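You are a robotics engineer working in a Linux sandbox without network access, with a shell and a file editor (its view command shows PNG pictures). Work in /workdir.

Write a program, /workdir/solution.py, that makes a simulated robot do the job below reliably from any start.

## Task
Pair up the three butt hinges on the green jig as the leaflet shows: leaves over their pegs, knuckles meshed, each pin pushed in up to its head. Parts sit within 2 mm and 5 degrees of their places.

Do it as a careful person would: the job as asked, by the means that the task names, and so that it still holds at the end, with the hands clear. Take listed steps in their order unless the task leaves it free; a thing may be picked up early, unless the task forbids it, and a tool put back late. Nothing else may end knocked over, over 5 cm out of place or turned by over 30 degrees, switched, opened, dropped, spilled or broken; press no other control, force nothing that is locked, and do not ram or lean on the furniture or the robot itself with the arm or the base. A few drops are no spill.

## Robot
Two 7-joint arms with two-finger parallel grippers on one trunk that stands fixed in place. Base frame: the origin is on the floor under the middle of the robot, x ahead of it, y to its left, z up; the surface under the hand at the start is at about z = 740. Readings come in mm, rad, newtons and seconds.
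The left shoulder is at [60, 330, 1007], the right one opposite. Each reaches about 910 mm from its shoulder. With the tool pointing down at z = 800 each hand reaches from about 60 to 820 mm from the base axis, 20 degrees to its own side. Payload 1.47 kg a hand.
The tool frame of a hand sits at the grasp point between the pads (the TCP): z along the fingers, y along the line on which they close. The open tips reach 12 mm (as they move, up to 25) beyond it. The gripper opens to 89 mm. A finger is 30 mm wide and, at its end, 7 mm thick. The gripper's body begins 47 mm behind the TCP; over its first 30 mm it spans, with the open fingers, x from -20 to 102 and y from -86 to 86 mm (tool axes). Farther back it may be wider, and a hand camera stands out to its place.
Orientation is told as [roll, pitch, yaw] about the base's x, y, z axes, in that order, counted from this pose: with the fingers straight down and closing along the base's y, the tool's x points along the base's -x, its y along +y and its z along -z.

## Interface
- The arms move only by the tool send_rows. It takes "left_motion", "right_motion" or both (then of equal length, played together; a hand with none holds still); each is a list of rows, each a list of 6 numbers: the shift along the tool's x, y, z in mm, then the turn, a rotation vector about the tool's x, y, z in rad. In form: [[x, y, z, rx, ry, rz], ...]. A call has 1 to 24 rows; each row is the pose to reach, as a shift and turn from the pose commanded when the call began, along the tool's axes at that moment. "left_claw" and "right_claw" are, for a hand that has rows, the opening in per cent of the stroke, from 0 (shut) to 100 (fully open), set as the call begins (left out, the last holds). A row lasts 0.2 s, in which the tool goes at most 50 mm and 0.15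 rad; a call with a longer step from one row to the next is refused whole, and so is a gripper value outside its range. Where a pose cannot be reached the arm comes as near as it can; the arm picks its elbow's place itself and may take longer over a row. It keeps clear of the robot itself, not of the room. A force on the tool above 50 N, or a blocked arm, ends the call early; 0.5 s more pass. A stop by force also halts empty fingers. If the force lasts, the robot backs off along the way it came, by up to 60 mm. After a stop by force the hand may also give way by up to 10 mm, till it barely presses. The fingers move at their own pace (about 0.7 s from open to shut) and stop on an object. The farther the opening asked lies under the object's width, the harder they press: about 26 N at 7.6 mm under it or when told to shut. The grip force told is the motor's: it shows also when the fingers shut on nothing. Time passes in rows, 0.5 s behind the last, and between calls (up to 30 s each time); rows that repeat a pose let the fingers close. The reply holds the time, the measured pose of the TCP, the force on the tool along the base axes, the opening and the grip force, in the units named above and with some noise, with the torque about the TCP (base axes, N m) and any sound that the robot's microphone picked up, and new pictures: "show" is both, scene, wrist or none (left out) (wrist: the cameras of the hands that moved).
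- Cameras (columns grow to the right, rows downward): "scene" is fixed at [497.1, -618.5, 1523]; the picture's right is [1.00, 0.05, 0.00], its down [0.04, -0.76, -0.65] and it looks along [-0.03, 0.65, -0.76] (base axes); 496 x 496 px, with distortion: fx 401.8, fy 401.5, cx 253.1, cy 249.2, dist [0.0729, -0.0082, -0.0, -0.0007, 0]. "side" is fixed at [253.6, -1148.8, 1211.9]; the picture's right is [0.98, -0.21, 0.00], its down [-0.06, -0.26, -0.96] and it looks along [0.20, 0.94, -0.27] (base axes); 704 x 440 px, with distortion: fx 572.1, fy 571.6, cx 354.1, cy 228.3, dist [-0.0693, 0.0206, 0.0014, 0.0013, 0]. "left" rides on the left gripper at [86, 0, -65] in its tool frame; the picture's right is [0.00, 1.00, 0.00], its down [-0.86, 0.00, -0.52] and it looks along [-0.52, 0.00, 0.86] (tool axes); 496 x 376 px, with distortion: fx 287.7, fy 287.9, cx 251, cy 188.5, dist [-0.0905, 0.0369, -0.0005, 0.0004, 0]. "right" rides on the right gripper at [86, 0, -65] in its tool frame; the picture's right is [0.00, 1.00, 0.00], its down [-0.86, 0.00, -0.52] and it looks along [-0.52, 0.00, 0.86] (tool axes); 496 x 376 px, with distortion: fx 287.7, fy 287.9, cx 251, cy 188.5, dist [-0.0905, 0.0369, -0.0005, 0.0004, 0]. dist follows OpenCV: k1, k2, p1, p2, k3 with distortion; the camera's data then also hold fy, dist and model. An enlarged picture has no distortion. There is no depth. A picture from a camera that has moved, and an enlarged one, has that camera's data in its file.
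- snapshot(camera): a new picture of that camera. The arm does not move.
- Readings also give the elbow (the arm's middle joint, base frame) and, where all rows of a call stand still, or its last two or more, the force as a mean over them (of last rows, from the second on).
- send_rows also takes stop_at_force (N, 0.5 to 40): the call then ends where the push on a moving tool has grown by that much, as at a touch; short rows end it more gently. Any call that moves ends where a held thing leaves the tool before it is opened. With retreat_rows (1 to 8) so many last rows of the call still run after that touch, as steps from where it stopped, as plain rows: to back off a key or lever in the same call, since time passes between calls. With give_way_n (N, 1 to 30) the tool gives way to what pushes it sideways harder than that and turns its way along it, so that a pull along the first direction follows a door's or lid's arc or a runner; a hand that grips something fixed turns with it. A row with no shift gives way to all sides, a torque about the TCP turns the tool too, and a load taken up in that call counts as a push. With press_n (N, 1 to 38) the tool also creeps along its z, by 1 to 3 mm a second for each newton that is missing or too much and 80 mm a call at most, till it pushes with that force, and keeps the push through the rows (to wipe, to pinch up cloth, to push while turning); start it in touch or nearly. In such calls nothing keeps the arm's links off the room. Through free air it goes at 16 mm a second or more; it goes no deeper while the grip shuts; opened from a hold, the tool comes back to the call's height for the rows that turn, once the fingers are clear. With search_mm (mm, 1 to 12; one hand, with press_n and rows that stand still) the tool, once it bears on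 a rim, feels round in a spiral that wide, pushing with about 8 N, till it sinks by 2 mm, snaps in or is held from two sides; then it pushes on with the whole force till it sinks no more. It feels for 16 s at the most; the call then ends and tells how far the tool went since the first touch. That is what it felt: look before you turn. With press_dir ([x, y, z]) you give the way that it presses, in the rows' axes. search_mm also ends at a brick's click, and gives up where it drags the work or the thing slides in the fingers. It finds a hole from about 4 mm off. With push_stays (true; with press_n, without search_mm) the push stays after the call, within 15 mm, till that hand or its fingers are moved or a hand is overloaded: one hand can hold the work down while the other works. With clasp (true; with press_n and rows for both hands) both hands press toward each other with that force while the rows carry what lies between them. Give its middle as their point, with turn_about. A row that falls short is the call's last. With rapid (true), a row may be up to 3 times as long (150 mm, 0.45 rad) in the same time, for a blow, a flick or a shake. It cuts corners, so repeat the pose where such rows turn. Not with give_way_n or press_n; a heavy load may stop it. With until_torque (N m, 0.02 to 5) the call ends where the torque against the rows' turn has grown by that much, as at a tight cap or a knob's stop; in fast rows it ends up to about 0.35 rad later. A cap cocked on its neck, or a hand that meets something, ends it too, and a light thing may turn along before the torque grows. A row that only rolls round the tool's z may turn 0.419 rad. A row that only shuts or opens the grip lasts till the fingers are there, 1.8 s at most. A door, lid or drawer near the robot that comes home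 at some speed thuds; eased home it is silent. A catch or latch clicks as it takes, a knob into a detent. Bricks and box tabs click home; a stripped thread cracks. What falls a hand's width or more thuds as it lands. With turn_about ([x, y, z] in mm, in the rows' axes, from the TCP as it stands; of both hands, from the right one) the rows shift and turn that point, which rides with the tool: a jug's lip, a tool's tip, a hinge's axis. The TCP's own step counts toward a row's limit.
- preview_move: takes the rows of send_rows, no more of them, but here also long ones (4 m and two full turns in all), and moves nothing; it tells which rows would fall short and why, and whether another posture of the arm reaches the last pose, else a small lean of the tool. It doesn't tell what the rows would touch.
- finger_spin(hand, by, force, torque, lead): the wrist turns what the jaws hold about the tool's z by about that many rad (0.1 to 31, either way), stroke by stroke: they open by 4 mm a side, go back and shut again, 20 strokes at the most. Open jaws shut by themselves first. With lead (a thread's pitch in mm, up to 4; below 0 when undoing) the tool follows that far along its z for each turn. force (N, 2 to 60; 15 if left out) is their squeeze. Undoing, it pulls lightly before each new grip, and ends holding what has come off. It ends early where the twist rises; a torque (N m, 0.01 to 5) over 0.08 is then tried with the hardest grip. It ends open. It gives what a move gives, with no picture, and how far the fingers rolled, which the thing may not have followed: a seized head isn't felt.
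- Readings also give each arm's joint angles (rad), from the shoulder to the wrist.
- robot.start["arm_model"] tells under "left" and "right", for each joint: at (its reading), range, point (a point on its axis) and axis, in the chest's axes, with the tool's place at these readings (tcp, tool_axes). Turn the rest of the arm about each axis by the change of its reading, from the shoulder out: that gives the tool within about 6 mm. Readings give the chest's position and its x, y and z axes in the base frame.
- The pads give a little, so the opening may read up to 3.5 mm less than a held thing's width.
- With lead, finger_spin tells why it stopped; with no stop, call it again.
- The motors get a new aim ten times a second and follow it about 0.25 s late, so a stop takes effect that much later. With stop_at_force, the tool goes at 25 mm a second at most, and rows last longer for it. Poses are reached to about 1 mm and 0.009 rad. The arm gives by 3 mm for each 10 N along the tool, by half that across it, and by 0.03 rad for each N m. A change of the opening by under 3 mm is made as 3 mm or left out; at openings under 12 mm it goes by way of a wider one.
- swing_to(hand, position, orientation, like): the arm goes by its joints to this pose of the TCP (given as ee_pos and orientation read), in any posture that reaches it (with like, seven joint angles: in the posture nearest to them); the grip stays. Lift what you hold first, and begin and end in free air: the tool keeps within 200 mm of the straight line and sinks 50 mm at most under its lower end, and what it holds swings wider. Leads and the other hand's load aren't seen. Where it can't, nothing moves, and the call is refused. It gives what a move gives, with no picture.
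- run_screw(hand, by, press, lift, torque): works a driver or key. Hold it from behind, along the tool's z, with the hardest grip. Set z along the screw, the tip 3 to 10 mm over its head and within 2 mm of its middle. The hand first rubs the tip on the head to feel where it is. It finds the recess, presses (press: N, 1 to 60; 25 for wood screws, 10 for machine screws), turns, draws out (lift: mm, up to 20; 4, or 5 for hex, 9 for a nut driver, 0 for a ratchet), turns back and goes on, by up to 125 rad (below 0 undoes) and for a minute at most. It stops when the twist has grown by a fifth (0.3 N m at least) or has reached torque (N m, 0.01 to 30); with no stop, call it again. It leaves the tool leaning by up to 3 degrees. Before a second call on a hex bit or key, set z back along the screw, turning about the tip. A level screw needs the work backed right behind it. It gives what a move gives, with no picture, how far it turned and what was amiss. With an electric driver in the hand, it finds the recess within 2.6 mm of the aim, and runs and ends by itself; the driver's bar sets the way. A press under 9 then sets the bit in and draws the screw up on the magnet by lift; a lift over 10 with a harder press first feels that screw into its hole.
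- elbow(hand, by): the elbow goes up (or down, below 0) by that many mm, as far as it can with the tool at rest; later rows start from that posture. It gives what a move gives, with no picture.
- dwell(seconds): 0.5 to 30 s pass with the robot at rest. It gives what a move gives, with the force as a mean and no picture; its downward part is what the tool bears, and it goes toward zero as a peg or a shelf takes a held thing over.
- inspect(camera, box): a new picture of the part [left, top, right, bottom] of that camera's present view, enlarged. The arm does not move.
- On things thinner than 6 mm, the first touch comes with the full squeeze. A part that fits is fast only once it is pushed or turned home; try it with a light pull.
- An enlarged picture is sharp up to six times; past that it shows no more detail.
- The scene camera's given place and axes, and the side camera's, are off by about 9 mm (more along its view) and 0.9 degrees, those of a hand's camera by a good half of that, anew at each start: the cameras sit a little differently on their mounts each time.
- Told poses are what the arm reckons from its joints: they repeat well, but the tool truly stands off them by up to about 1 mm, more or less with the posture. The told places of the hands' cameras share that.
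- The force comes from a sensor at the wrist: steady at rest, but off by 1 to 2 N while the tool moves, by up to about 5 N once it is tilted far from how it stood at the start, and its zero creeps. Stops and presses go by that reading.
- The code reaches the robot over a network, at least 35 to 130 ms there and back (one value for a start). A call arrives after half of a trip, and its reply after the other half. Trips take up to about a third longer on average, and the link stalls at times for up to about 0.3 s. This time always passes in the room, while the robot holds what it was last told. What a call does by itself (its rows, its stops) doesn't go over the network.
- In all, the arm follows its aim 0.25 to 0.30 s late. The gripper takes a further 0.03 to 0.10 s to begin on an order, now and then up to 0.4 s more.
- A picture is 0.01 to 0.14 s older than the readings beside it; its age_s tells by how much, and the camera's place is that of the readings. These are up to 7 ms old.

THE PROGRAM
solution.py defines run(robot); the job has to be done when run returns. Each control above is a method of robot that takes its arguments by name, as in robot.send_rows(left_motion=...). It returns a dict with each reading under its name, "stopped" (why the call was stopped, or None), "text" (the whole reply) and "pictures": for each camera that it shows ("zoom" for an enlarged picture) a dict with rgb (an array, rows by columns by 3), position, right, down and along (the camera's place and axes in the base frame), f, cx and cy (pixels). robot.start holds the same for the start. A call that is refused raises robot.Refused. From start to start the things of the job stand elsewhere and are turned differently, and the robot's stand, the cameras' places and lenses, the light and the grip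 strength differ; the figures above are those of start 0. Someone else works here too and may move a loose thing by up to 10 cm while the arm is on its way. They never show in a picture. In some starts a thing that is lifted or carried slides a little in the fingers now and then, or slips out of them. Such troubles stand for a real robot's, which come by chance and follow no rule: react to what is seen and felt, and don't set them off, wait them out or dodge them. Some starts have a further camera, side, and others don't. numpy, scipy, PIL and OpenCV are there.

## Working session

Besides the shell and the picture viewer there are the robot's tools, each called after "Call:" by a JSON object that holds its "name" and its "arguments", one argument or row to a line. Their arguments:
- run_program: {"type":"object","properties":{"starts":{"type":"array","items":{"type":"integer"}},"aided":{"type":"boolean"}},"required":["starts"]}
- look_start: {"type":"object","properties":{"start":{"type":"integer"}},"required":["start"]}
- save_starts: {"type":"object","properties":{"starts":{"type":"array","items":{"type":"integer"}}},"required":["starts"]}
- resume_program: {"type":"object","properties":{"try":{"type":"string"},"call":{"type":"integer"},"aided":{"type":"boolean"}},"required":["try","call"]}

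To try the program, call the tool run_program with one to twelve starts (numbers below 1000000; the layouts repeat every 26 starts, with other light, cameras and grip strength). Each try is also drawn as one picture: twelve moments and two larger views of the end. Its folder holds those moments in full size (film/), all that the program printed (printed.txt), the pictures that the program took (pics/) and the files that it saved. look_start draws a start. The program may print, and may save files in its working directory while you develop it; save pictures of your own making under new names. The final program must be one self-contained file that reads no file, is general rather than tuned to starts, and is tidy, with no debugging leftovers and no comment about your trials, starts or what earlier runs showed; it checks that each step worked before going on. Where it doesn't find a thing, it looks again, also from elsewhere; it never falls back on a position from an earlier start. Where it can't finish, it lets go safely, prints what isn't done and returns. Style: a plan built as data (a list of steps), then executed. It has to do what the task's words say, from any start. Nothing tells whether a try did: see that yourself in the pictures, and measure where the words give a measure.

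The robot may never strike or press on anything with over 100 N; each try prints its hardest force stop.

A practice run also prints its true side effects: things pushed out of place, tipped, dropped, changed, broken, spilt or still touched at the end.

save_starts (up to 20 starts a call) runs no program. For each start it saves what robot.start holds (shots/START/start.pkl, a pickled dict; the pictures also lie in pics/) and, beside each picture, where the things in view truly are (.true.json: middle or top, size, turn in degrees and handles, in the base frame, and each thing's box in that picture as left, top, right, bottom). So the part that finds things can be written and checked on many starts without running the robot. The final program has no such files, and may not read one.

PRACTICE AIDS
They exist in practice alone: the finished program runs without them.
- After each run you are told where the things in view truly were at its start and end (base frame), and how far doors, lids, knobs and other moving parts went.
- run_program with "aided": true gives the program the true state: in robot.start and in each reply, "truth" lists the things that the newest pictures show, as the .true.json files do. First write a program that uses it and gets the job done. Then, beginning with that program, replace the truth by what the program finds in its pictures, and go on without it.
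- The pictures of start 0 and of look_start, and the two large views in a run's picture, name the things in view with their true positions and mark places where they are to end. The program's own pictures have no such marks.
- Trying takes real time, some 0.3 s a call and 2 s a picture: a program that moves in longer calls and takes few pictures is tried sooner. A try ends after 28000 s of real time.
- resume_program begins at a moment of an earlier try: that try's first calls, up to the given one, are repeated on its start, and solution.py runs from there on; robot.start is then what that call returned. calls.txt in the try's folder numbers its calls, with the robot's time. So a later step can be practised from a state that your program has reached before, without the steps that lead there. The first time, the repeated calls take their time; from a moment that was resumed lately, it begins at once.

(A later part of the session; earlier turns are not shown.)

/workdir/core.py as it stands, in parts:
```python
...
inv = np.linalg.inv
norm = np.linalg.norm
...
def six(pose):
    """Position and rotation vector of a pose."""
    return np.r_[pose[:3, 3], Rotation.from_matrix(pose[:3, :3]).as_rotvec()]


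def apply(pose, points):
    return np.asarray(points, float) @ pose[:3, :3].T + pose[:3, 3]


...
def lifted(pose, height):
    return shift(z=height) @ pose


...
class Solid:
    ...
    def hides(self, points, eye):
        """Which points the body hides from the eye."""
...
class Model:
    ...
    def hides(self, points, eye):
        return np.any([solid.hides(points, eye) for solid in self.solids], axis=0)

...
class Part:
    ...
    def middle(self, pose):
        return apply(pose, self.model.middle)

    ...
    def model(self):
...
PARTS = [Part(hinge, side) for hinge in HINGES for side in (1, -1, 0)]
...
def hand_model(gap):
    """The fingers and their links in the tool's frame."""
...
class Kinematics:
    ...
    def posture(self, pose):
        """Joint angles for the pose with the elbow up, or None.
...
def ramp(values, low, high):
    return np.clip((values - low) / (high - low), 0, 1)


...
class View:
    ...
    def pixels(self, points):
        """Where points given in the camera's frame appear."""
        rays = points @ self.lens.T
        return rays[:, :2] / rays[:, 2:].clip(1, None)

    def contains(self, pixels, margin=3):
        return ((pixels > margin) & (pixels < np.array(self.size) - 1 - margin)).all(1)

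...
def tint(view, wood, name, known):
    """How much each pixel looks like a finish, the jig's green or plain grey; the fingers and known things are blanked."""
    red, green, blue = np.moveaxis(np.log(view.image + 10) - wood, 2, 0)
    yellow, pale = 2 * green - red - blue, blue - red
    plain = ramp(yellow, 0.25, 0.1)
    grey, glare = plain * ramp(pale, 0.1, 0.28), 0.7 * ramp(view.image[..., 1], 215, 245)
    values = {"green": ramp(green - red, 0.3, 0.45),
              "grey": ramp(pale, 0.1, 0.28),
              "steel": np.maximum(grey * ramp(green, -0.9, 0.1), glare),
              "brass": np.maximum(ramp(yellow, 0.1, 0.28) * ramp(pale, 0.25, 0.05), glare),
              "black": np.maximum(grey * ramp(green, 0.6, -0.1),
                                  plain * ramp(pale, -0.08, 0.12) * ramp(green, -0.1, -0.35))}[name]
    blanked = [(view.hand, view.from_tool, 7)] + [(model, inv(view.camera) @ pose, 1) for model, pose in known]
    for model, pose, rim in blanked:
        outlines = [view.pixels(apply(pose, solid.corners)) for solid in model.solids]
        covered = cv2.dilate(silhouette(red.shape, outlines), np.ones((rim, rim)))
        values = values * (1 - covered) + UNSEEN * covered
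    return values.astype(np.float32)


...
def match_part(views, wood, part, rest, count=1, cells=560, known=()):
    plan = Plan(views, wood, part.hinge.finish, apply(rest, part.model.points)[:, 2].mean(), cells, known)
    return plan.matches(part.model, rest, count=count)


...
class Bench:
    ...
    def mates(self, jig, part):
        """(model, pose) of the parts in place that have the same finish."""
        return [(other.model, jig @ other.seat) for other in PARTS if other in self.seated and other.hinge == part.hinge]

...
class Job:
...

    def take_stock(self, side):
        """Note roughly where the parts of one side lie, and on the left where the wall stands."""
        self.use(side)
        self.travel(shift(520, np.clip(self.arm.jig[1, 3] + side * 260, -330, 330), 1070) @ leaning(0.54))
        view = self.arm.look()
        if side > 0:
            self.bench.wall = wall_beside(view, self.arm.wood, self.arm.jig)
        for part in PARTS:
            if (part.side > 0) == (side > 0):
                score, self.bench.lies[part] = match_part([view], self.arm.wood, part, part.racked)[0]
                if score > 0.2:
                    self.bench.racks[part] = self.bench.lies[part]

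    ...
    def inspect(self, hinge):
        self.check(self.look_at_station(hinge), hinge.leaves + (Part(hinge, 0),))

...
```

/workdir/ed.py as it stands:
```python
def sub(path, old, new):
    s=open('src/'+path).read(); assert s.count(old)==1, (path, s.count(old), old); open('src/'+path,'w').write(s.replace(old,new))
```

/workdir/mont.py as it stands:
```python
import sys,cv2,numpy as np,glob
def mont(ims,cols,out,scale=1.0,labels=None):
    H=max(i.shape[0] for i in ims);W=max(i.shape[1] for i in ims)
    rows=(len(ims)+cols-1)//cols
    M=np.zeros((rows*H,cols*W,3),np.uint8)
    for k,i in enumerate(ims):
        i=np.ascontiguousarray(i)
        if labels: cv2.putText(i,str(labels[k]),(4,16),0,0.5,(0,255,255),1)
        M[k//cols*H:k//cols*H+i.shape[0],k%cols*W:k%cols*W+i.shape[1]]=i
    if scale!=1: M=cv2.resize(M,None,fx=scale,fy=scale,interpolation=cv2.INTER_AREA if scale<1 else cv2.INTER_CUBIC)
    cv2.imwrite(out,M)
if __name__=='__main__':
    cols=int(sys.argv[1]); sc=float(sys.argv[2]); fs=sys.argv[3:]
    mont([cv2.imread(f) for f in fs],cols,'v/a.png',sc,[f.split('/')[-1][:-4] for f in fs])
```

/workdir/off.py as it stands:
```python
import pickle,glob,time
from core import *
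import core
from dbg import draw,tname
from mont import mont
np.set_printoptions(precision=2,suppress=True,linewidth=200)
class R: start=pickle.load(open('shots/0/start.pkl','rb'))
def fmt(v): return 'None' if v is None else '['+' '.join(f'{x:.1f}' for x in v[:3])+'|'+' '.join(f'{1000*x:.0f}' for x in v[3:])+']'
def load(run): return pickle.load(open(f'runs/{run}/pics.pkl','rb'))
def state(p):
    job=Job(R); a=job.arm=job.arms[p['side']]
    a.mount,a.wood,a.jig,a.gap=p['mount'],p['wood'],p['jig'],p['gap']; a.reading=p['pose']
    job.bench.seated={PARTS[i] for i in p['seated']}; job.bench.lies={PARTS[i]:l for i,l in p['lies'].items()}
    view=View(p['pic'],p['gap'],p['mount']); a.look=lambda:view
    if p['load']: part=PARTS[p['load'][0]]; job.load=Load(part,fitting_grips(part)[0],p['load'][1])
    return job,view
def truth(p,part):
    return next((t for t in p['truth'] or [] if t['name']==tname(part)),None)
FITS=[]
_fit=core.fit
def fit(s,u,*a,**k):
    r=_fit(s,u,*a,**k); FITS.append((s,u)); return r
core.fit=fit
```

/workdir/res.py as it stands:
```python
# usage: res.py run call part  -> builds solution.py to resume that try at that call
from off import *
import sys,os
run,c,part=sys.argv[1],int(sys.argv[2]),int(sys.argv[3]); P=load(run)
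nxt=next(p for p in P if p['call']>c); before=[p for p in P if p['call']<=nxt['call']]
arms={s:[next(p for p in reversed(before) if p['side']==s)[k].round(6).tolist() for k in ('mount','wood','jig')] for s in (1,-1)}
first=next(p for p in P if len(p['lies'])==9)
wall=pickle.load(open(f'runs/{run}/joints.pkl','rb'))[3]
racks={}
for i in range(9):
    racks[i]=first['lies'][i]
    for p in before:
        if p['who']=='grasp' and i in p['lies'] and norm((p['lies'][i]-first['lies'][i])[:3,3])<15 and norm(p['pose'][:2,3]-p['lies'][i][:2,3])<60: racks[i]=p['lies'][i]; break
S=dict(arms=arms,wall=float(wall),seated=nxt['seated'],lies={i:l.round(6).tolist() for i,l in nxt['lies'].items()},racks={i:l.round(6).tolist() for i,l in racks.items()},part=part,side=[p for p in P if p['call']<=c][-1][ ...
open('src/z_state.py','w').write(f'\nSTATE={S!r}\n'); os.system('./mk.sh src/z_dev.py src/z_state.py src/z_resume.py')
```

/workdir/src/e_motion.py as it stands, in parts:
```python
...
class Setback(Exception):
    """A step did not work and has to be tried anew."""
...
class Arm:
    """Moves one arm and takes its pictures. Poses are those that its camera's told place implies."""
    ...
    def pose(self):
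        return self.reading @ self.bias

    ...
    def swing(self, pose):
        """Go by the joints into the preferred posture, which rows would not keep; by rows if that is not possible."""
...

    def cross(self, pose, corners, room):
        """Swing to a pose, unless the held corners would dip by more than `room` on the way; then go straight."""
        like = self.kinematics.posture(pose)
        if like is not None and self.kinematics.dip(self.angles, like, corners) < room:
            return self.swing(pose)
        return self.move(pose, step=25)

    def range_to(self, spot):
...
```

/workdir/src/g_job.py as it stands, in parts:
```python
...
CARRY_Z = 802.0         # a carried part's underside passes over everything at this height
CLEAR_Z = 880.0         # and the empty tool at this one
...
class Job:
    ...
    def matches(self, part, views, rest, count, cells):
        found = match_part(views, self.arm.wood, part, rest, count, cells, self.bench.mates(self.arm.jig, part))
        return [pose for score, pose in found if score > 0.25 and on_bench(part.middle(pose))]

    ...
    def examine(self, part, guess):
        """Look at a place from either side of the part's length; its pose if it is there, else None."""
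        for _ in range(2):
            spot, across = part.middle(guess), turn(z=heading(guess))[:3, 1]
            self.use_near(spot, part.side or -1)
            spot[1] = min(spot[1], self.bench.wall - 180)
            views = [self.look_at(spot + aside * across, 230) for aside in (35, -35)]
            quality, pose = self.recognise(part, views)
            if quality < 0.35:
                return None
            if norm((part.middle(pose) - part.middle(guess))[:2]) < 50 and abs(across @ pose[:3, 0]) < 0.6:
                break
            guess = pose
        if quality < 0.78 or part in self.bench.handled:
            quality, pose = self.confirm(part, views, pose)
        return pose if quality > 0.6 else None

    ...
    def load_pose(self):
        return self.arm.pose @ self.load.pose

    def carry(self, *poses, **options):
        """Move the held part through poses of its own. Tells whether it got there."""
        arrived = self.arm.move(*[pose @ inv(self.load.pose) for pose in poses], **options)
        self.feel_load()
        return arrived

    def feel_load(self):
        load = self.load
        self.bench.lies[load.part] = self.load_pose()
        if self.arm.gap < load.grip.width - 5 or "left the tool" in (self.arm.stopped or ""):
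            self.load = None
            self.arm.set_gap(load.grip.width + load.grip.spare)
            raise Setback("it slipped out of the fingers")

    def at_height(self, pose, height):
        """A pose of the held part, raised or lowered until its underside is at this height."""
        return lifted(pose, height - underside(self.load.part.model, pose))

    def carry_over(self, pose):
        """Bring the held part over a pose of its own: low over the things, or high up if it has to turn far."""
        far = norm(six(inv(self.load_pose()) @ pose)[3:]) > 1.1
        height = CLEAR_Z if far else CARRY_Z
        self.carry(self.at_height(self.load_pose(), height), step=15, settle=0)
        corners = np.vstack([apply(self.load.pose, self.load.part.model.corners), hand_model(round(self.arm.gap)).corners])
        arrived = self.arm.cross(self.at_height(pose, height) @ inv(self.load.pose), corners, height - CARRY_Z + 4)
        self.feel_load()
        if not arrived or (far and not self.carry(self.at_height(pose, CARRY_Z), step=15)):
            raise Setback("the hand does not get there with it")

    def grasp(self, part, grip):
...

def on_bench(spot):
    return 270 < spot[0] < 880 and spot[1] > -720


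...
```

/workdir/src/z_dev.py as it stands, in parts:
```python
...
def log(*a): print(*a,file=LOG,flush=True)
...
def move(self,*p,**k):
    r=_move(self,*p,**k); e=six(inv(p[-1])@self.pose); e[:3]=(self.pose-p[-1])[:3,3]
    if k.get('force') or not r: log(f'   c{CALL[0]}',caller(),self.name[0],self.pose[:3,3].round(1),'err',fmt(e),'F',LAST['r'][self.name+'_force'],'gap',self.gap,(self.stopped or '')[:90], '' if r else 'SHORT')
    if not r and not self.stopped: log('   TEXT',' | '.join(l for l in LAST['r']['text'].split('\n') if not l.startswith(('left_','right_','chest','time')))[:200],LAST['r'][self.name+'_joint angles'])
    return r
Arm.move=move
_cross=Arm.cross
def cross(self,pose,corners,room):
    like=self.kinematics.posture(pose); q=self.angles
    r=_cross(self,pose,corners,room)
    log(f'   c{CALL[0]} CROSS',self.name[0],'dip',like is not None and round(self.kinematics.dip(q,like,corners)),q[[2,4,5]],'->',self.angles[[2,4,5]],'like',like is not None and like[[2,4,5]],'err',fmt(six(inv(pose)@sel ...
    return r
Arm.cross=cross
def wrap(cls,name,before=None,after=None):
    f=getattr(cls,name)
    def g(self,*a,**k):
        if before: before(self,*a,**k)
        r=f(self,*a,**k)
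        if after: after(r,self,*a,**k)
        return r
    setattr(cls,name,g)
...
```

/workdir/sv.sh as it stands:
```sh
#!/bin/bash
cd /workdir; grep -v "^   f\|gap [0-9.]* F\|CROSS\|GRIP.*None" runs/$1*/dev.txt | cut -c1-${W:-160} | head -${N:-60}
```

```bash
cd /workdir; grep -n "SETBACK\|RECOG\|TRUTH\|GRIP" runs/040_start35/dev.txt | cut -c1-200 | awk -F'c' '1' | sed -n '/INJECT.*black two/,$p' | head -40; cat t13.py
```

```text
429:SETBACK INJECT mid black two-knuckle leaf at [683. -86. 808.]
434:SETBACK c468 lay the black two-knuckle leaf over its pegs : Setback it slipped out of the fingers
436:  RECOG c475 black two-knuckle leaf q 0.44 v2 (702 -56 779 h-1 p4 r9) truth-est [-13.7 -74.2 -39.1] yaw 157 tilt 166
437:  RECOG c482 black two-knuckle leaf q 0.47 v4 (702 -56 785 h180 p0 r175) truth-est [-13.9 -75.1 -33.8] yaw -24 tilt 166
440:  RECOG c493 black two-knuckle leaf q 0.00 v2 False 
442:  RECOG c503 black two-knuckle leaf q 0.48 v2 (732 -285 783 h9 p5 r63) truth-est [-46.2 152.1 -29.9] yaw 147 tilt 166
444:  RECOG c509 black two-knuckle leaf q 0.60 v2 (736 -301 743 h5 p-3 r-106) truth-est [-47.4 147.9 -10.1] yaw 151 tilt 166
445:  RECOG c516 black two-knuckle leaf q 0.52 v4 (736 -301 742 h5 p-3 r-105) truth-est [-47.4 148.   -9.4] yaw 151 tilt 166
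446:  RECOG c531 black two-knuckle leaf q 0.00 v2 False 
447:  RECOG c539 black two-knuckle leaf q 0.34 v2 (703 -58 776 h0 p0 r-17) truth-est [-14.8 -75.5 -41.3] yaw 156 tilt 166
448:   TRUTH c543 leaflet [924.0, -5.0, 873.0] -86.0 -> [903.0, -820.0, 873.0] -90.0 tilt 0
449:  RECOG c549 black two-knuckle leaf q 0.00 v2 False 
450:  RECOG c557 black two-knuckle leaf q 0.53 v2 (832 -690 750 h81 p-4 r-107) truth-est [-134.7  544.1  -16.3] yaw 75 tilt 166
451:  RECOG c564 black two-knuckle leaf q 0.00 v2 False 
452:   TRUTH c576 leaflet [903.0, -820.0, 873.0] -90.0 -> [924.0, -5.0, 873.0] -86.0 tilt 0
453:  RECOG c582 black two-knuckle leaf q 0.00 v2 False 
454:SETBACK c585 lay the black two-knuckle leaf over its pegs : Setback it is not to be seen
457:  RECOG c592 black two-knuckle leaf q 0.32 v2 (677 -152 781 h148 p-2 r2) truth-est [  4.5  -3.7 -42.6] yaw 8 tilt 166
458:  RECOG c601 black two-knuckle leaf q 0.00 v2 False 
459:  RECOG c608 black two-knuckle leaf q 0.00 v2 False 
460:  RECOG c626 black two-knuckle leaf q 0.00 v2 False 
461:  RECOG c637 black two-knuckle leaf q 0.48 v2 (733 -281 786 h-172 p-2 r114) truth-est [-45.5 136.8 -27.6] yaw -32 tilt 166
462:  RECOG c643 black two-knuckle leaf q 0.55 v2 (737 -295 760 h-174 p0 r-106) truth-est [-49.6 160.4 -27. ] yaw -30 tilt 166
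463:  RECOG c650 black two-knuckle leaf q 0.49 v4 (737 -299 756 h-175 p1 r-83) truth-est [-49.6 159.2 -25.7] yaw -29 tilt 166
464:   TRUTH c654 leaflet [924.0, -5.0, 873.0] -86.0 -> [903.0, -820.0, 873.0] -90.0 tilt 0
465:  RECOG c658 black two-knuckle leaf q 0.00 v2 False 
466:  RECOG c666 black two-knuckle leaf q 0.48 v2 (826 -689 764 h81 p1 r-106) truth-est [-128.6  543.4  -31.1] yaw 75 tilt 166
467:  RECOG c673 black two-knuckle leaf q 0.00 v2 False 
468:   TRUTH c678 leaflet [903.0, -820.0, 873.0] -90.0 -> [924.0, -5.0, 873.0] -86.0 tilt 0
469:  RECOG c683 black two-knuckle leaf q 0.36 v2 (676 -152 782 h-29 p15 r155) truth-est [  5.2   1.2 -27. ] yaw -175 tilt 166
470:  RECOG c690 black two-knuckle leaf q 0.33 v4 (681 -158 764 h150 p-24 r-14) truth-est [  5.1   2.1 -28.4] yaw 6 tilt 166
471:  RECOG c705 black two-knuckle leaf q 0.00 v2 False 
472:SETBACK c708 lay the black two-knuckle leaf over its pegs : Setback it is not to be seen
474:  RECOG c715 black two-knuckle leaf q 0.45 v2 (702 -56 781 h0 p5 r12) truth-est [-13.5 -74.2 -40.1] yaw 156 tilt 166
475:  RECOG c722 black two-knuckle leaf q 0.42 v4 (702 -56 788 h-180 p-1 r171) truth-est [-13.9 -75.8 -36. ] yaw -24 tilt 166
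476:  RECOG c732 black two-knuckle leaf q 0.46 v2 (796 -208 744 h96 p3 r-113) truth-est [-97.2  65.4 -10. ] yaw 60 tilt 166
478:  RECOG c738 black two-knuckle leaf q 0.00 v2 False 
480:  RECOG c745 black two-knuckle leaf q 0.00 v2 False 
481:  RECOG c756 black two-knuckle leaf q 0.00 v2 False 
482:  RECOG c771 black two-knuckle leaf q 0.00 v2 False 
# evaluate recognise on the data set: t13.py kinds [half]
from off import *
import sys,multiprocessing as mp
cv2.setNumThreads(1)
D=[d for d in pickle.load(open('ds.pkl','rb')) if d['kind'] in sys.argv[1].split(',')]
if len(sys.argv)>2: D=[d for d in D if eval(sys.argv[2])]
def one(i):
    d=D[i]; part=PARTS[d['part']]; job,v2=state(d['pics'][1]); _,v1=state(d['pics'][0]); FITS.clear(); t0=time.process_time()
    job.bench.handled={part}|job.bench.seated; job.bench.racks={p:l for p,l in job.bench.lies.items() if p not in job.bench.handled}
    q,pose=job.recognise(part,[v1,v2]); t=d['truth']; good=False; e=None
    if pose is not None and t:
        e=np.array(t['centre'])-part.middle(pose); tilt=math.degrees(math.acos(np.clip(pose[2,2],-1,1)))
        good=norm(e[:2])<(3.5 if part.is_pin or t['tilt']<30 else 8) and abs(e[2])<6 and (part.is_pin or abs(tilt-t['tilt'])<8)
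    res=('ok' if good else 'WRONG') if q>0.6 else ('weak' if good else 'none')
    return res,d['kind'],f"{d['run']}:{d['part']}:{d['call']} {d['kind']} {res} q {q:.2f} tilt {t and t['tilt']} "+(f"got {tilt:.0f} e {e.round()}" if e is not None else '')+f" {len(FITS)} fits",time.process_time()-t0,q
with mp.Pool(2) as p: R=p.map(one,range(len(D)),1)
for r in R:
    if (r[1] in('odd','plain') and (r[0]!='ok' or r[4]<0.7)) or (r[1] in('absent','far') and (r[0]=='WRONG' or (r[0]=='none' and r[4]>0.55))): print(r[2])
print(sorted(Counter((r[1],r[0]) for r in R).items()),'time',{k:round(np.mean([r[3] for r in R if r[1]==k]),1) for k in set(r[1] for r in R)})
```

```bash
cd /workdir; cat > t24.py <<'E'
from off import *
import sys
run,part=sys.argv[1],PARTS[int(sys.argv[2])]; P=load(run); ims=[]
for c in map(int,sys.argv[3:]):
    p=next(p for p in P if p['call']>=c); job,v=state(p); t=truth(p,part)
    red, green, blue = np.moveaxis(np.log(v.image + 10) - job.arm.wood, 2, 0)
    u,w=v.pixels(apply(inv(v.camera),[t['centre']]))[0].astype(int); s=np.s_[max(0,w-60):w+60,max(0,u-80):u+80]
    print(p['call'],p['who'],t['centre'],u,w)
    g=lambda a:(255*a.clip(0,1)).astype('uint8')[...,None].repeat(3,2)[s]
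    ims+=[v.image[...,::-1].astype('uint8')[s],g((blue-red+0.2)/0.7),g((green+1.5)/2),g(tint(v,job.arm.wood,'black',[]))]
ims=[cv2.resize(i,(320,240)) for i in ims]
mont(ims,4,'v/a.png',1)
E
python t24.py 040_start35 7 590 592 681 683
```

```text
592 examine [688.0, -144.0, 744.0] 270 177
592 examine [688.0, -144.0, 744.0] 270 177
683 examine [688.0, -144.0, 744.0] 255 125
683 examine [688.0, -144.0, 744.0] 255 125
```

View /workdir/v/a.png

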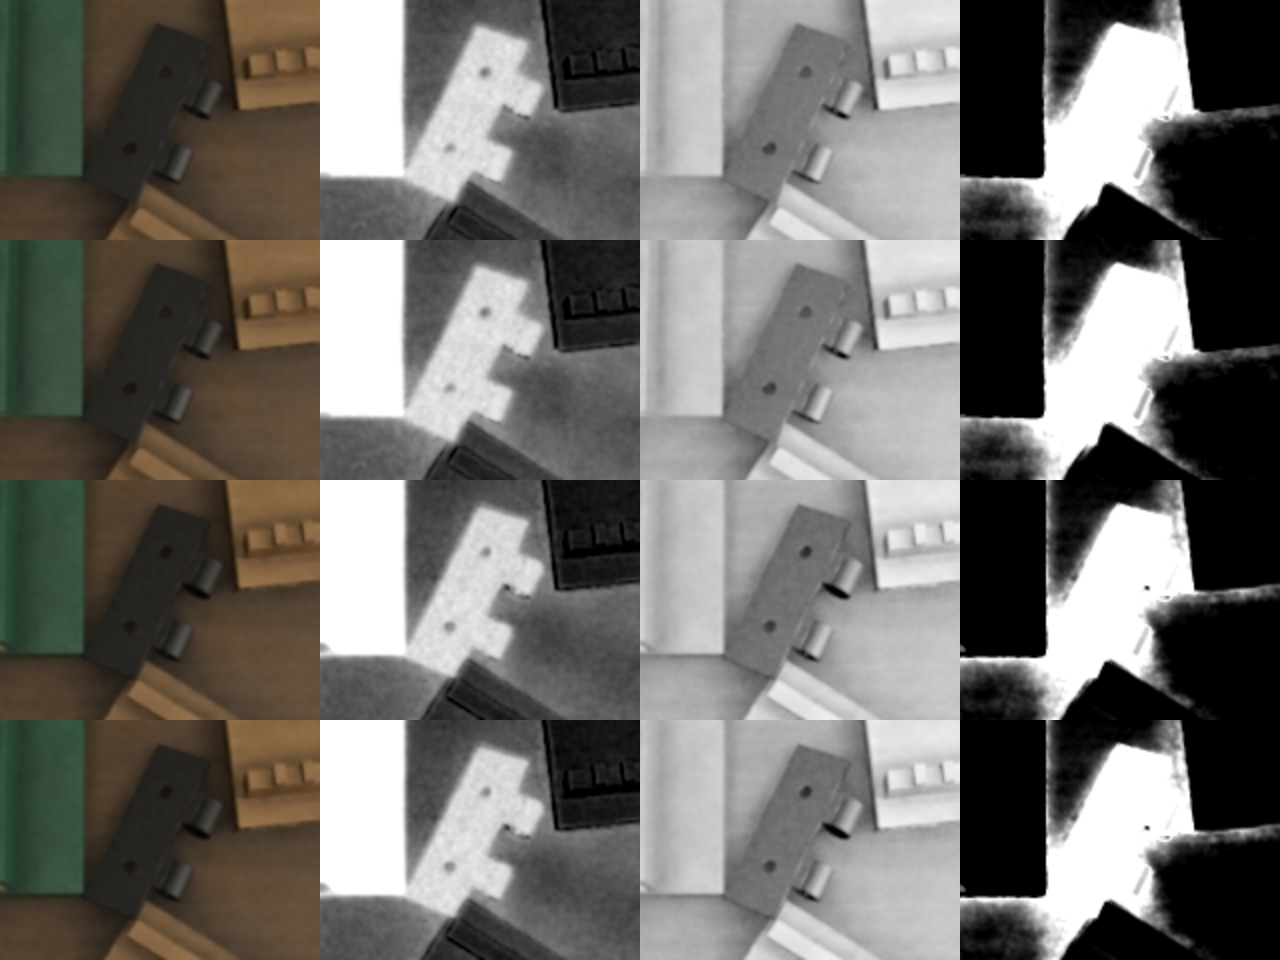

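```bash
cd /workdir; cat ds2.py | head -40; ls runs | wc -l; ls runs/*/pics.pkl | wc -l; du -sh runs; df -h /workdir | tail -1
```

```text
from off import *
D=pickle.load(open('ds.pkl','rb')); n=Counter(); keep=[]
for d in D:
    if d['kind']=='odd':
        key=d['run'][4:],d['part'],d['truth']['tilt'],tuple(np.round(np.array(d['truth']['centre'][:2])/25)); n[key]+=1
        if n[key]<=(1 if d['truth']['tilt']<2 else 3): keep.append(d)
    else:
        n[d['kind']]+=1
        if n[d['kind']]%{'absent':4,'far':4,'plain':2}[d['kind']]==0: keep.append(d)
print(Counter(d['kind'] for d in keep)); pickle.dump(keep,open('ds.pkl','wb'))
84
60
6.7G	runs
/dev/vda        252G  8.4G   73G  11% /
```

```bash
cd /workdir; cat > t25.py <<'E'
from off import *
import sys,multiprocessing as mp,inspect,os
cv2.setNumThreads(1)
src=inspect.getsource(core.tint)
V={'now':src,
   'w.6':src.replace("plain * ramp(pale, -0.08, 0.12)","0.6 * plain * ramp(pale, -0.08, 0.12)"),
   'wide':src.replace("ramp(pale, -0.08, 0.12)","ramp(pale, -0.08, 0.25)"),
   'graded':src.replace("grey * ramp(green, 0.6, -0.1)","plain * ramp(pale, 0.1, 0.35) * ramp(green, 0.6, -0.1)").replace("plain * ramp(pale, -0.08, 0.12)","0.5 * plain * ramp(pale, -0.08, 0.12)")}
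F={}
for k,s in V.items():
    d=dict(core.__dict__); exec(s,d); F[k]=d['tint']
def one(run):
    out=[]; seen=set()
    for p in load(run):
        if p['who'] not in('examine','guesses','take_stock','find') or not p['truth'] or p['wood'] is None: continue
        for i in (6,7,8):
            t=truth(p,PARTS[i])
            if not t or i in p['seated']: continue
            job,v=state(p); uv=v.pixels(apply(inv(v.camera),[t['centre']]))
            if not v.contains(uv,45)[0] or v.hand.hides(apply(inv(v.camera@v.from_tool),[t['centre']]),inv(v.from_tool)[:3,3])[0]: continue
            key=i,p['who']=='examine',tuple(np.round(np.array(t['centre'])/8)),round(p['pose'][1,3]/60)
            if key in seen: continue
            seen.add(key); part=PARTS[i]; row={}
            rest=lifted(part.flat,max(0,t['centre'][2]-746))
            for k in F:
                core.tint=F[k]
                f=match_part([v],job.arm.wood,part,rest,4,400,job.bench.mates(job.arm.jig,part))
                hit=[(n,s,norm(part.middle(q)[:2]-t['centre'][:2])) for n,(s,q) in enumerate(f) if norm(part.middle(q)[:2]-t['centre'][:2])<12]
                row[k]=hit[0] if hit else (9,0,99)
            out.append((run,p['call'],p['who'],i,t['tilt'],t['centre'][2],row))
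    return out
runs=[r for r in sorted(os.listdir('runs')) if os.path.exists(f'runs/{r}/pics.pkl') and r[:3] in('024','029','031','035','039','040')]
with mp.Pool(2,maxtasksperchild=1) as p: R=sum(p.map(one,runs,1),[])
pickle.dump(R,open('t25.pkl','wb'))
for i in (6,7,8):
  for k in V:
    a=np.array([r[6][k] for r in R if r[3]==i]); print(i,k,len(a),'miss',(a[:,1]<0.25).sum(),'notfirst',(a[:,0]>0).sum(),'score pct',np.percentile(a[:,1],(5,10,25,50)),'err',np.median(a[:,2]).round(1))
E
time timeout 570 python t25.py
```

```text
real	9m30.007s
user	15m43.309s
sys	0m36.441s
```

```bash
cd /workdir; python - <<'E'
s=open('t25.py').read()
s=s.replace("key=i,p['who']=='examine',tuple(np.round(np.array(t['centre'])/8)),round(p['pose'][1,3]/60)","key=i,p['who']=='examine',tuple(np.round(np.array(t['centre'])/25))").replace("4,400,","4,300,").replace("v.contains(uv,45)","v.contains(uv,110)")
s=s.replace("job,v=state(p); uv=","job,v=(job,v) if last is p else state(p); last=p; uv=").replace("out=[]; seen=set()","out=[]; seen=set(); last=None")
open('t25.py','w').write(s)
E
(time python t25.py) > t25.log 2>&1 &
sleep 1; echo started
```

```text
started
```

```bash
cd /workdir; cp -r src old/src_040; python - <<'E'
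from ed import sub
sub('e_motion.py','''    def cross(self, pose, corners, room):
        """Swing to a pose, unless the held corners would dip by more than `room` on the way; then go straight."""
        like = self.kinematics.posture(pose)
        if like is not None and self.kinematics.dip(self.angles, like, corners) < room:
            return self.swing(pose)
        return self.move(pose, step=25)
''','''    def dip(self, pose, corners):
        """How far corners that ride with the tool would sink in a swing to this pose."""
        like = self.kinematics.posture(pose)
        return math.inf if like is None else self.kinematics.dip(self.angles, like, corners)
''')
sub('g_job.py','''        """Bring the held part over a pose of its own: low over the things, or high up if it has to turn far."""
        far = norm(six(inv(self.load_pose()) @ pose)[3:]) > 1.1
        height = CLEAR_Z if far else CARRY_Z
        self.carry(self.at_height(self.load_pose(), height), step=15, settle=0)
        corners = np.vstack([apply(self.load.pose, self.load.part.model.corners), hand_model(round(self.arm.gap)).corners])
        arrived = self.arm.cross(self.at_height(pose, height) @ inv(self.load.pose), corners, height - CARRY_Z + 4)
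        self.feel_load()
        if not arrived or (far and not self.carry(self.at_height(pose, CARRY_Z), step=15)):
            raise Setback("the hand does not get there with it")
''','''        """Bring the held part over a pose of its own: low over the things, or as high up as a far turn needs."""
        arm, load = self.arm, self.load
        corners = np.vstack([apply(load.pose, load.part.model.corners), hand_model(round(arm.gap)).corners])
        far = norm(six(inv(self.load_pose()) @ pose)[3:]) > 1.1
        for rise in (80, 140, 200) if far else (0, 80, 140):
            self.carry(self.at_height(self.load_pose(), CARRY_Z + rise), step=15, settle=0)
            goal = self.at_height(pose, CARRY_Z + rise) @ inv(load.pose)
            if arm.dip(goal, corners) < rise + 4:
                arrived = arm.swing(goal)
            else:
                arrived = rise == 0 and arm.move(goal, step=25)
            self.feel_load()
            if arrived and (rise == 0 or self.carry(self.at_height(pose, CARRY_Z), step=15)):
                return
        raise Setback("the hand does not get there with it")
''')
s=open('src/z_dev.py').read()
a=s.index('_cross=Arm.cross'); b=s.index('def wrap(cls')
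s=s[:a]+'''_dip=Arm.dip
def dip(self,pose,corners):
    r=_dip(self,pose,corners); log(f'   c{CALL[0]} CROSS',self.name[0],f'dip {r:.0f} z {pose[2,3]:.0f}',self.angles[[2,4,5,6]]); return r
Arm.dip=dip
'''+s[b:]
open('src/z_dev.py','w').write(s)
sub('g_job.py','''if score > 0.25 and on_bench(part.middle(pose))]''','''if score > 0.25 and on_bench(part.middle(pose), self.arm.jig)]''')
sub('g_job.py','''def on_bench(spot):
    return 270 < spot[0] < 880 and spot[1] > -720
''','''def on_bench(spot, jig):
    """Whether a spot lies on the stretch of bench that belongs to the jig."""
    return 270 < spot[0] < 880 and spot[1] > jig[1, 3] - 520
''')
sub('g_job.py','return pose if quality > 0.6 else None','return pose if quality > 0.63 else None')
E
grep -h "RECOG.* v4" runs/03[5-9]*/dev.txt runs/040*/dev.txt | awk '{for(i=1;i<=NF;i++) if($i=="q") q=$(i+1); if(q>0.55 && q<0.70) print}' | cut -c1-170; cat t25.log
```

```text
  RECOG c211 brass three-knuckle leaf q 0.56 v4 (756 77 761 h-180 p0 r132) truth-est [-0.4 -6.6 -1.3] yaw 180 tilt 50
  RECOG c245 brass three-knuckle leaf q 0.69 v4 (715 79 752 h1 p1 r52) truth-est [-0.1  0.3 -0.1] yaw -0 tilt 49
  RECOG c444 black three-knuckle leaf q 0.61 v4 (748 1 761 h0 p-0 r-170) truth-est [ 0.3  1.  -0.7] yaw -179 tilt 164
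  RECOG c520 black three-knuckle leaf q 0.63 v4 (747 -0 761 h0 p0 r-176) truth-est [ 0.4  2.9 -1.9] yaw -179 tilt 164
  RECOG c677 black three-knuckle leaf q 0.58 v4 (748 0 763 h1 p-2 r-167) truth-est [ 0.5  1.3 -1.8] yaw 180 tilt 164
  RECOG c678 black pin q 0.57 v4 (653 -330 748 h-10 p-3 r0) truth-est [-1.2  1.9 11.7] yaw -4 tilt 28
  RECOG c817 black pin q 0.56 v4 (653 -331 764 h-5 p0 r0) truth-est [-1.7  1.3 -6.5] yaw -9 tilt 28
  RECOG c887 black pin q 0.56 v4 (654 -332 765 h-5 p0 r0) truth-est [-2.4  1.3 -6.8] yaw -9 tilt 28
  RECOG c981 black pin q 0.57 v4 (653 -330 750 h-6 p4 r-0) truth-est [-2.  -0.3  5.6] yaw -8 tilt 28
  RECOG c1036 black pin q 0.57 v4 (653 -332 765 h-5 p0 r-0) truth-est [-1.7  1.4 -6.7] yaw -9 tilt 28
  RECOG c1219 black pin q 0.59 v4 (653 -330 748 h-9 p-3 r-0) truth-est [-1.5  1.9 11.6] yaw -5 tilt 28
  RECOG c826 black two-knuckle leaf q 0.61 v4 (816 -682 750 h-100 p-3 r-98) truth-est [-135.4  539.8  -17.9] yaw -104 tilt 166
  RECOG c946 black two-knuckle leaf q 0.62 v4 (825 -684 743 h-101 p-5 r-68) truth-est [-137.6  540.9  -12.9] yaw -103 tilt 166
  RECOG c1014 black two-knuckle leaf q 0.57 v4 (822 -680 747 h-102 p-1 r-72) truth-est [-135.6  537.   -17.2] yaw -102 tilt 166
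  RECOG c1059 black two-knuckle leaf q 0.62 v4 (738 -293 774 h-174 p1 r119) truth-est [-49.9 149.9 -15.5] yaw -30 tilt 166
  RECOG c1106 black two-knuckle leaf q 0.60 v4 (817 -687 758 h-102 p-1 r-72) truth-est [-131.   543.5  -28.2] yaw -102 tilt 166
```

```bash
cd /workdir; for i in $(seq 1 56); do if grep -q real t25.log; then break; fi; sleep 10; done; cat t25.log
```

```text
6 now 55 miss 0 notfirst 0 score pct [0.57 0.59 0.66 0.73] err 1.0
6 w.6 55 miss 0 notfirst 0 score pct [0.56 0.59 0.66 0.72] err 1.1
6 wide 55 miss 0 notfirst 0 score pct [0.57 0.59 0.66 0.73] err 1.0
6 graded 55 miss 0 notfirst 0 score pct [0.47 0.52 0.58 0.65] err 1.0
7 now 56 miss 4 notfirst 3 score pct [0.18 0.55 0.68 0.72] err 1.0
7 w.6 56 miss 0 notfirst 0 score pct [0.44 0.63 0.71 0.75] err 0.9
7 wide 56 miss 1 notfirst 1 score pct [0.42 0.63 0.72 0.76] err 0.9
7 graded 56 miss 0 notfirst 0 score pct [0.51 0.63 0.69 0.73] err 0.8
8 now 35 miss 0 notfirst 0 score pct [0.44 0.5  0.6  0.66] err 0.9
8 w.6 35 miss 0 notfirst 0 score pct [0.38 0.46 0.53 0.57] err 0.9
8 wide 35 miss 0 notfirst 0 score pct [0.41 0.48 0.56 0.6 ] err 0.9
8 graded 35 miss 0 notfirst 0 score pct [0.32 0.4  0.47 0.51] err 0.9

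real	1m59.512s
user	3m36.273s
sys	0m3.256s
```

```bash
cd /workdir; python - <<'E'
import pickle
R=pickle.load(open('t25.pkl','rb'))
for r in sorted(R,key=lambda r:r[6]['w.6'][1])[:8]: print(r[:6],{k:round(v[1],2) for k,v in r[6].items()})
from ed import sub
sub('d_search.py',"plain * ramp(pale, -0.08, 0.12)","0.6 * plain * ramp(pale, -0.08, 0.12)")
E
python res.py 040_start35 468 7
```

```text
('040_start35', 486, 'guesses', 7, 166, 744.0) {'now': 0, 'w.6': 0.31, 'wide': 0.24, 'graded': 0.39}
('040_start35', 472, 'examine', 7, 166, 744.0) {'now': 0, 'w.6': 0.33, 'wide': 0.27, 'graded': 0.43}
('035_start12', 17, 'take_stock', 8, 11, 765.0) {'now': 0.49, 'w.6': 0.33, 'wide': 0.36, 'graded': 0.28}
('040_start29', 524, 'examine', 7, 164, 742.0) {'now': 0, 'w.6': 0.35, 'wide': 0.31, 'graded': 0.44}
('039_start36', 17, 'take_stock', 8, 11, 765.0) {'now': 0.53, 'w.6': 0.37, 'wide': 0.39, 'graded': 0.31}
('029_start10', 17, 'take_stock', 8, 11, 765.0) {'now': 0.55, 'w.6': 0.38, 'wide': 0.42, 'graded': 0.32}
('024_start4', 252, 'examine', 6, 0, 780.0) {'now': 0.44, 'w.6': 0.44, 'wide': 0.44, 'graded': 0.44}
('040_start34', 471, 'examine', 8, 39, 758.0) {'now': 0.38, 'w.6': 0.45, 'wide': 0.47, 'graded': 0.44}
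```

Call:
{"name": "resume_program", "arguments": {
  "try": "040_start35",
  "call": 468,
  "aided": true
}}

```text
start 35: the program ran to its end; ended at 915 s after 97 calls; force stops 0; side effects: none; picture: runs/041_start35/film.png
truly, at the start (base frame, mm): steel three-knuckle leaf middle [607.0, 228.0, 768.0], turned 113.0 degrees; steel two-knuckle leaf middle [573.0, -202.0, 768.0], turned -122.0 degrees; steel button-head pin middle [744.0, -193.0, 765.0], turned -84.0 degrees; brass three-knuckle leaf middle [550.0, 360.0, 768.0], turned 113.0 degrees; brass two-knuckle leaf middle [535.0, -262.0, 768.0], turned -122.0 degrees; brass button-head pin middle [743.0, -243.0, 765.0], turned -84.0 degrees; black three-knuckle leaf middle [578.0, 294.0, 768.0], turned 113.0 degrees; black two-knuckle leaf middle [612.0, -141.0, 768.0], turned -122.0 degrees; black button-head pin middle [742.0, -293.0, 765.0], turned -84.0 degrees; parts board middle [578.0, 294.0, 751.0], turned -67.0 degrees; grooved roller middle [564.0, -575.0, 748.0], turned -90.0 degrees; grooved roller middle [569.0, -650.0, 748.0], turned -90.0 degrees; brass wire guide middle [559.0, -735.0, 756.0], turned -90.0 degrees; grooved roller middle [579.0, -500.0, 748.0], turned -90.0 degrees; brass wire guide middle [559.0, -830.0, 756.0], turned -90.0 degrees; grooved roller middle [654.0, -625.0, 748.0], turned -90.0 degrees
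truly, at the end (base frame, mm): steel three-knuckle leaf middle [714.0, 154.0, 780.0], turned 90.0 degrees; steel two-knuckle leaf middle [714.0, 122.0, 780.0], turned -90.0 degrees; steel button-head pin middle [708.0, 138.0, 780.0], turned 90.0 degrees; brass three-knuckle leaf middle [708.0, 55.0, 780.0], turned 90.0 degrees; brass two-knuckle leaf middle [708.0, 26.0, 780.0], turned -90.0 degrees; brass button-head pin middle [701.0, 40.0, 780.0], turned -90.0 degrees; black three-knuckle leaf middle [702.0, -45.0, 780.0], turned 90.0 degrees; black two-knuckle leaf middle [702.0, -71.0, 780.0], turned -90.0 degrees; black button-head pin middle [742.0, -294.0, 765.0], turned -84.0 degrees; parts board middle [578.0, 294.0, 751.0], turned -67.0 degrees; parts board middle [573.0, -202.0, 751.0], turned -122.0 degrees; grooved roller middle [579.0, -500.0, 748.0], turned -90.0 degrees; grooved roller middle [564.0, -575.0, 748.0], turned -90.0 degrees
All three hinges are paired up.
```

```bash
cd /workdir; N=40 ./sv.sh 041; python res.py 040_start27 118 1
```

```text
== resume call 0 t None
== lay the black two-knuckle leaf over its pegs call 1 t None
  RECOG c8 black two-knuckle leaf q 0.81 v2 (685 -154 752 h-25 p-4 r169) truth-est [-1.3 -0.4  0.5] yaw -179 tilt 166
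  RECOG c14 black two-knuckle leaf q 0.84 v2 (684 -154 750 h-25 p-4 r173) truth-est [-1.1 -0.7  1.8] yaw -179 tilt 166
  RECOG c21 black two-knuckle leaf q 0.80 v4 (685 -154 753 h-25 p-5 r169) truth-est [-0.9 -0.3 -0.1] yaw -179 tilt 166
  GRIP right any_grip yaw -2.01 lean -0.00 roll -0.08 width 14 spare 5 ease 1.00
   c27 grasp r [ 668.5 -159.1  774.4] err [0.8 -0.4 1.1|-2 2 3] F [-0.7, -0.7, 3.5] gap 19.1  
  PUTDOWN at (500 -14 754 h0 p-0 r-174) yaw -1.57 lean -0.30 roll -0.00
   c33 set_down r [485.6 -31.3 769. ] err [-0.0 -0.1 0.6|5 -1 3] F [-0.1, 0.0, 2.0] gap 14.3  
  RECOG c42 black two-knuckle leaf q 0.85 v2 (502 -14 752 h0 p0 r163) truth-est [-0.6 -0.3 -0.7] yaw 180 tilt 164
  RECOG c48 black two-knuckle leaf q 0.81 v4 (501 -14 752 h-0 p1 r163) truth-est [-0.5 -0.3 -0.8] yaw -180 tilt 164
  GRIP right righting_grip yaw -1.57 lean -0.60 roll 0.01 width 14 spare 10 ease 1.00
   c53 grasp r [486.6 -19.3 773.3] err [0.2 -0.6 -0.4|-4 4 4] F [-0.4, -0.7, 1.1] gap 24.4  
  PUTDOWN at (491 6 769 h57 p-0 r63) yaw -0.57 lean 1.15 roll -0.00
   c61 set_down r [464.    4.9 769. ] err [0.0 -0.5 0.5|-2 -2 -1] F [-1.8, -1.4, 2.0] gap 14.3  
  RECOG c70 black two-knuckle leaf q 0.93 v2 (490 11 741 h51 p0 r-0) truth-est [-0.9  0.1 -0.7] yaw 0 tilt 0
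  RECOG c76 black two-knuckle leaf q 0.91 v4 (490 11 740 h51 p1 r0) truth-est [-0.6  0.2 -0. ] yaw 0 tilt 0
  GRIP right fitting_grip yaw 0.88 lean 0.36 roll 0.04 width 38 spare 10 ease 0.97
   c81 grasp r [493.3  -7.  768.7] err [0.6 -0.3 0.5|-2 -3 10] F [-0.8, -0.3, 0.8] gap 48.0  
  HELD c86 [-0.4 -0.1 -1.1|0 22 21] sups 86 49 49 truth-est [ 0.  -0.7  0.5] yaw -0 tilt 1 
  HELD c88 [-0.1 0.1 -0.2|-1 3 3] sups 78 42 46 truth-est [-0.4 -0.3  1.1] yaw -0 tilt 0 
   c89 lower_leaf r [690.7 -72.3 807.5] err [-0.1 0.1 -0.2|4 3 0] F [-1.4, -0.8, 0.9] gap 38.5  
  SEAT c95 black three-knuckle leaf [0.1 -0.4 -0.5|-1 -12 10] truth-est [-0.6 -0.6 -0.6] yaw 0 tilt 0
  SEAT c95 black two-knuckle leaf [-0.2 -0.2 -0.4|-1 -2 -4] truth-est [-0.5 -0.5 -0.8] yaw 0 tilt 0
END calls 97 t 914.6 cpu 41
FINAL 1.0 0.9 0.5 0.8 0.8 0.9 1.0 1.0 241.5
```

Call:
{"name": "resume_program", "arguments": {
  "try": "040_start27",
  "call": 118,
  "aided": true
}}

```text
start 27: the program ran to its end; ended at 386 s after 101 calls; force stops 0; side effects: none; picture: runs/042_start27/film.png
truly, at the start (base frame, mm): steel three-knuckle leaf middle [543.0, 152.0, 768.0], turned 82.0 degrees; steel two-knuckle leaf middle [578.0, -256.0, 768.0], turned -123.0 degrees; steel button-head pin middle [745.0, -251.0, 765.0], turned -90.0 degrees; brass three-knuckle leaf middle [564.0, 294.0, 768.0], turned 82.0 degrees; brass two-knuckle leaf middle [539.0, -317.0, 768.0], turned -123.0 degrees; brass button-head pin middle [739.0, -301.0, 765.0], turned -90.0 degrees; black three-knuckle leaf middle [554.0, 223.0, 768.0], turned 82.0 degrees; black two-knuckle leaf middle [617.0, -196.0, 768.0], turned -123.0 degrees; black button-head pin middle [733.0, -351.0, 765.0], turned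 -90.0 degrees; parts board middle [578.0, -256.0, 751.0], turned -123.0 degrees; grooved roller middle [579.0, -550.0, 748.0], turned -90.0 degrees; parts board middle [554.0, 223.0, 751.0], turned -98.0 degrees; pin cradle middle [737.0, -301.0, 752.0], turned -90.0 degrees; grooved roller middle [564.0, -625.0, 748.0], turned -90.0 degrees; grooved roller middle [649.0, -595.0, 748.0], turned -90.0 degrees
truly, at the end (base frame, mm): steel three-knuckle leaf middle [714.0, 104.0, 780.0], turned 90.0 degrees; steel two-knuckle leaf middle [570.0, -116.0, 744.0], turned 51.0 degrees; steel button-head pin middle [745.0, -251.0, 765.0], turned -90.0 degrees; brass three-knuckle leaf middle [564.0, 294.0, 768.0], turned 82.0 degrees; brass two-knuckle leaf middle [539.0, -317.0, 768.0], turned -123.0 degrees; brass button-head pin middle [739.0, -301.0, 765.0], turned -90.0 degrees; black three-knuckle leaf middle [554.0, 223.0, 768.0], turned 82.0 degrees; black two-knuckle leaf middle [616.0, -197.0, 768.0], turned -124.0 degrees; black button-head pin middle [733.0, -351.0, 765.0], turned -90.0 degrees; parts board middle [554.0, 223.0, 751.0], turned -98.0 degrees; parts board middle [578.0, -256.0, 751.0], turned -123.0 degrees; grooved roller middle [579.0, -550.0, 748.0], turned -90.0 degrees; grooved roller middle [564.0, -625.0, 748.0], turned -90.0 degrees
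Could not lay the steel two-knuckle leaf over its pegs: the hand does not get there with it.
Could not lay the steel two-knuckle leaf over its pegs: the hand does not get there with it.
Could not lay the steel two-knuckle leaf over its pegs: the hand does not get there with it.
Could not lay the steel two-knuckle leaf over its pegs: the hand does not get there with it.
Could not lay the steel two-knuckle leaf over its pegs: the hand does not get there with it.
Could not lay the steel two-knuckle leaf over its pegs: the hand does not get there with it.
Could not lay the steel two-knuckle leaf over its pegs: the hand does not get there with it.
Could not lay the steel two-knuckle leaf over its pegs: the hand does not get there with it.
Not done: lay the steel two-knuckle leaf over its pegs
```

```bash
cd /workdir; grep -v "^   f" runs/042_start27/dev.txt | cut -c1-330 | head -40
```

```text
== resume call 0 t None
== lay the steel two-knuckle leaf over its pegs call 1 t None
  RECOG c8 steel two-knuckle leaf q 0.80 v2 (617 -139 760 h-76 p4 r162) truth-est [ 0.2 -0.8 -0.1] yaw 179 tilt 158
  RECOG c14 steel two-knuckle leaf q 0.85 v2 (617 -139 760 h-76 p4 r161) truth-est [ 0.  -0.9 -0.1] yaw 179 tilt 158
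  RECOG c21 steel two-knuckle leaf q 0.80 v4 (617 -139 760 h-76 p4 r162) truth-est [ 0.1 -0.9 -0. ] yaw 179 tilt 158
  GRIP right fitting_grip None
  GRIP left fitting_grip None
  GRIP right righting_grip yaw -2.89 lean -0.60 roll 0.07 width 19 spare 10 ease 1.00
   c27 grasp r [ 599.4 -122.1  773.9] err [0.1 0.4 0.3|-2 -4 -5] F [0.7, -0.5, 0.3] gap 28.9  
   c28 gap 19.4 F [0.5, -0.6, 0.5] 
  PUTDOWN at (489 7 774 h57 p0 r62) yaw -0.57 lean 1.15 roll -0.00
   c30 CROSS r dip 93 z 926 [ 0.48 -0.84  0.23 -2.33]
   c31 CROSS r dip 97 z 986 [ 0.59 -0.48  0.33 -2.64]
   REFUSED swing_to it found no way there; nothing moved
   c32 put_down r [528.1 -60.  979.7] err [65.2 -59.7 -6.0|-303 -370 1160] F [0.5, -0.7, -1.6] gap 19.4  SHORT
   TEXT right hand out of reach, approached as far as the arm can: row 13 (row 13: joint 7 at its end (1 is at the shoulder); short by 4.0 mm and 0.07 rad) | right joints allow a turn about the tool's z of: [ [-0.396, 1.023, 1.724, 1.902, -1.6, 1.909, -3.065]
   c33 put_down r [527.2 -60.6 985.5] err [-0.9 -0.6 -80.3|-2 -2 12] F [0.3, -0.3, -1.2] gap 19.4  SHORT
   TEXT right hand out of reach, approached as far as the arm can: row 1 (row 1: joint 7 at its end (1 is at the shoulder); short by 8.0 mm and 0.017 rad) | right joints allow a turn about the tool's z of: [6 [-0.384, 1.096, 1.78, 1.899, -1.653, 1.988, -3.063]
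   c33 CROSS r dip 46 z 1046 [ 1.78 -1.65  1.99 -3.06]
   REFUSED swing_to it found no way there; nothing moved
   c34 put_down r [527.5 -60.9 986.5] err [64.6 -60.6 -59.2|-306 -369 1172] F [0.2, -0.7, -0.5] gap 19.4  SHORT
   TEXT right hand out of reach, approached as far as the arm can: row 1 (row 1: joint 7 at its end (1 is at the shoulder); short by 9.0 mm and 0.105 rad) | right joints allow a turn about the tool's z of: [6 [-0.403, 0.991, 1.723, 1.895, -1.574, 1.894, -3.061]
SETBACK c34 lay the steel two-knuckle leaf over its pegs : Setback the hand does not get there with it
== lay the steel two-knuckle leaf over its pegs call 34 t 296.2
  PUTDOWN at (489 7 774 h57 p0 r62) yaw -0.57 lean 1.15 roll -0.00
   c35 CROSS r dip 93 z 926 [ 1.65 -1.61  1.84 -3.  ]
   c36 put_down r [528.5 -61.3 989.2] err [1.0 -0.7 -16.5|-4 4 7] F [0.1, -0.2, -1.3] gap 19.4  SHORT
   TEXT right hand out of reach, approached as far as the arm can: row 4 (row 4: joint 7 at its end (1 is at the shoulder); short by 5.0 mm and 0.0 rad) | right joints allow a turn about the tool's z of: [6.1 [-0.393, 1.033, 1.749, 1.885, -1.604, 1.941, -3.063]
   c36 CROSS r dip 86 z 986 [ 1.75 -1.6   1.94 -3.06]
   REFUSED swing_to it found no way there; nothing moved
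   c37 put_down r [527.9 -62.5 988.7] err [64.9 -62.2 3.0|-311 -366 1175] F [0.1, -0.3, -1.0] gap 19.4  SHORT
   TEXT right hand out of reach, approached as far as the arm can: row 1 (row 1: joint 7 at its end (1 is at the shoulder); short by 8.0 mm and 0.105 rad) | right joints allow a turn about the tool's z of: [6 [-0.396, 1.031, 1.751, 1.89, -1.602, 1.941, -3.061]
   c38 put_down r [527.9 -63.8 995. ] err [0.0 -1.3 -70.7|-5 4 19] F [0.2, -0.1, -0.9] gap 19.4  SHORT
   TEXT right hand out of reach, approached as far as the arm can: row 1 (row 1: joint 7 at its end (1 is at the shoulder); short by 7.0 mm and 0.017 rad) | right joints allow a turn about the tool's z of: [6 [-0.377, 1.115, 1.808, 1.881, -1.665, 2.033, -3.058]
   c38 CROSS r dip 53 z 1046 [ 1.81 -1.67  2.03 -3.06]
   REFUSED swing_to it found no way there; nothing moved
   c39 put_down r [528.2 -64.7 994.9] err [65.2 -64.4 -50.8|-325 -363 1192] F [-0.2, 0.1, -0.6] gap 19.4  SHORT
   TEXT right hand out of reach, approached as far as the arm can: row 1 (row 1: joint 7 at its end (1 is at the shoulder); short by 9.0 mm and 0.105 rad) | right joints allow a turn about the tool's z of: [6 [-0.389, 1.068, 1.782, 1.88, -1.627, 1.99, -3.056]
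SETBACK c39 lay the steel two-knuckle leaf over its pegs : Setback the hand does not get there with it
== lay the steel two-knuckle leaf over its pegs call 39 t 302.6
```

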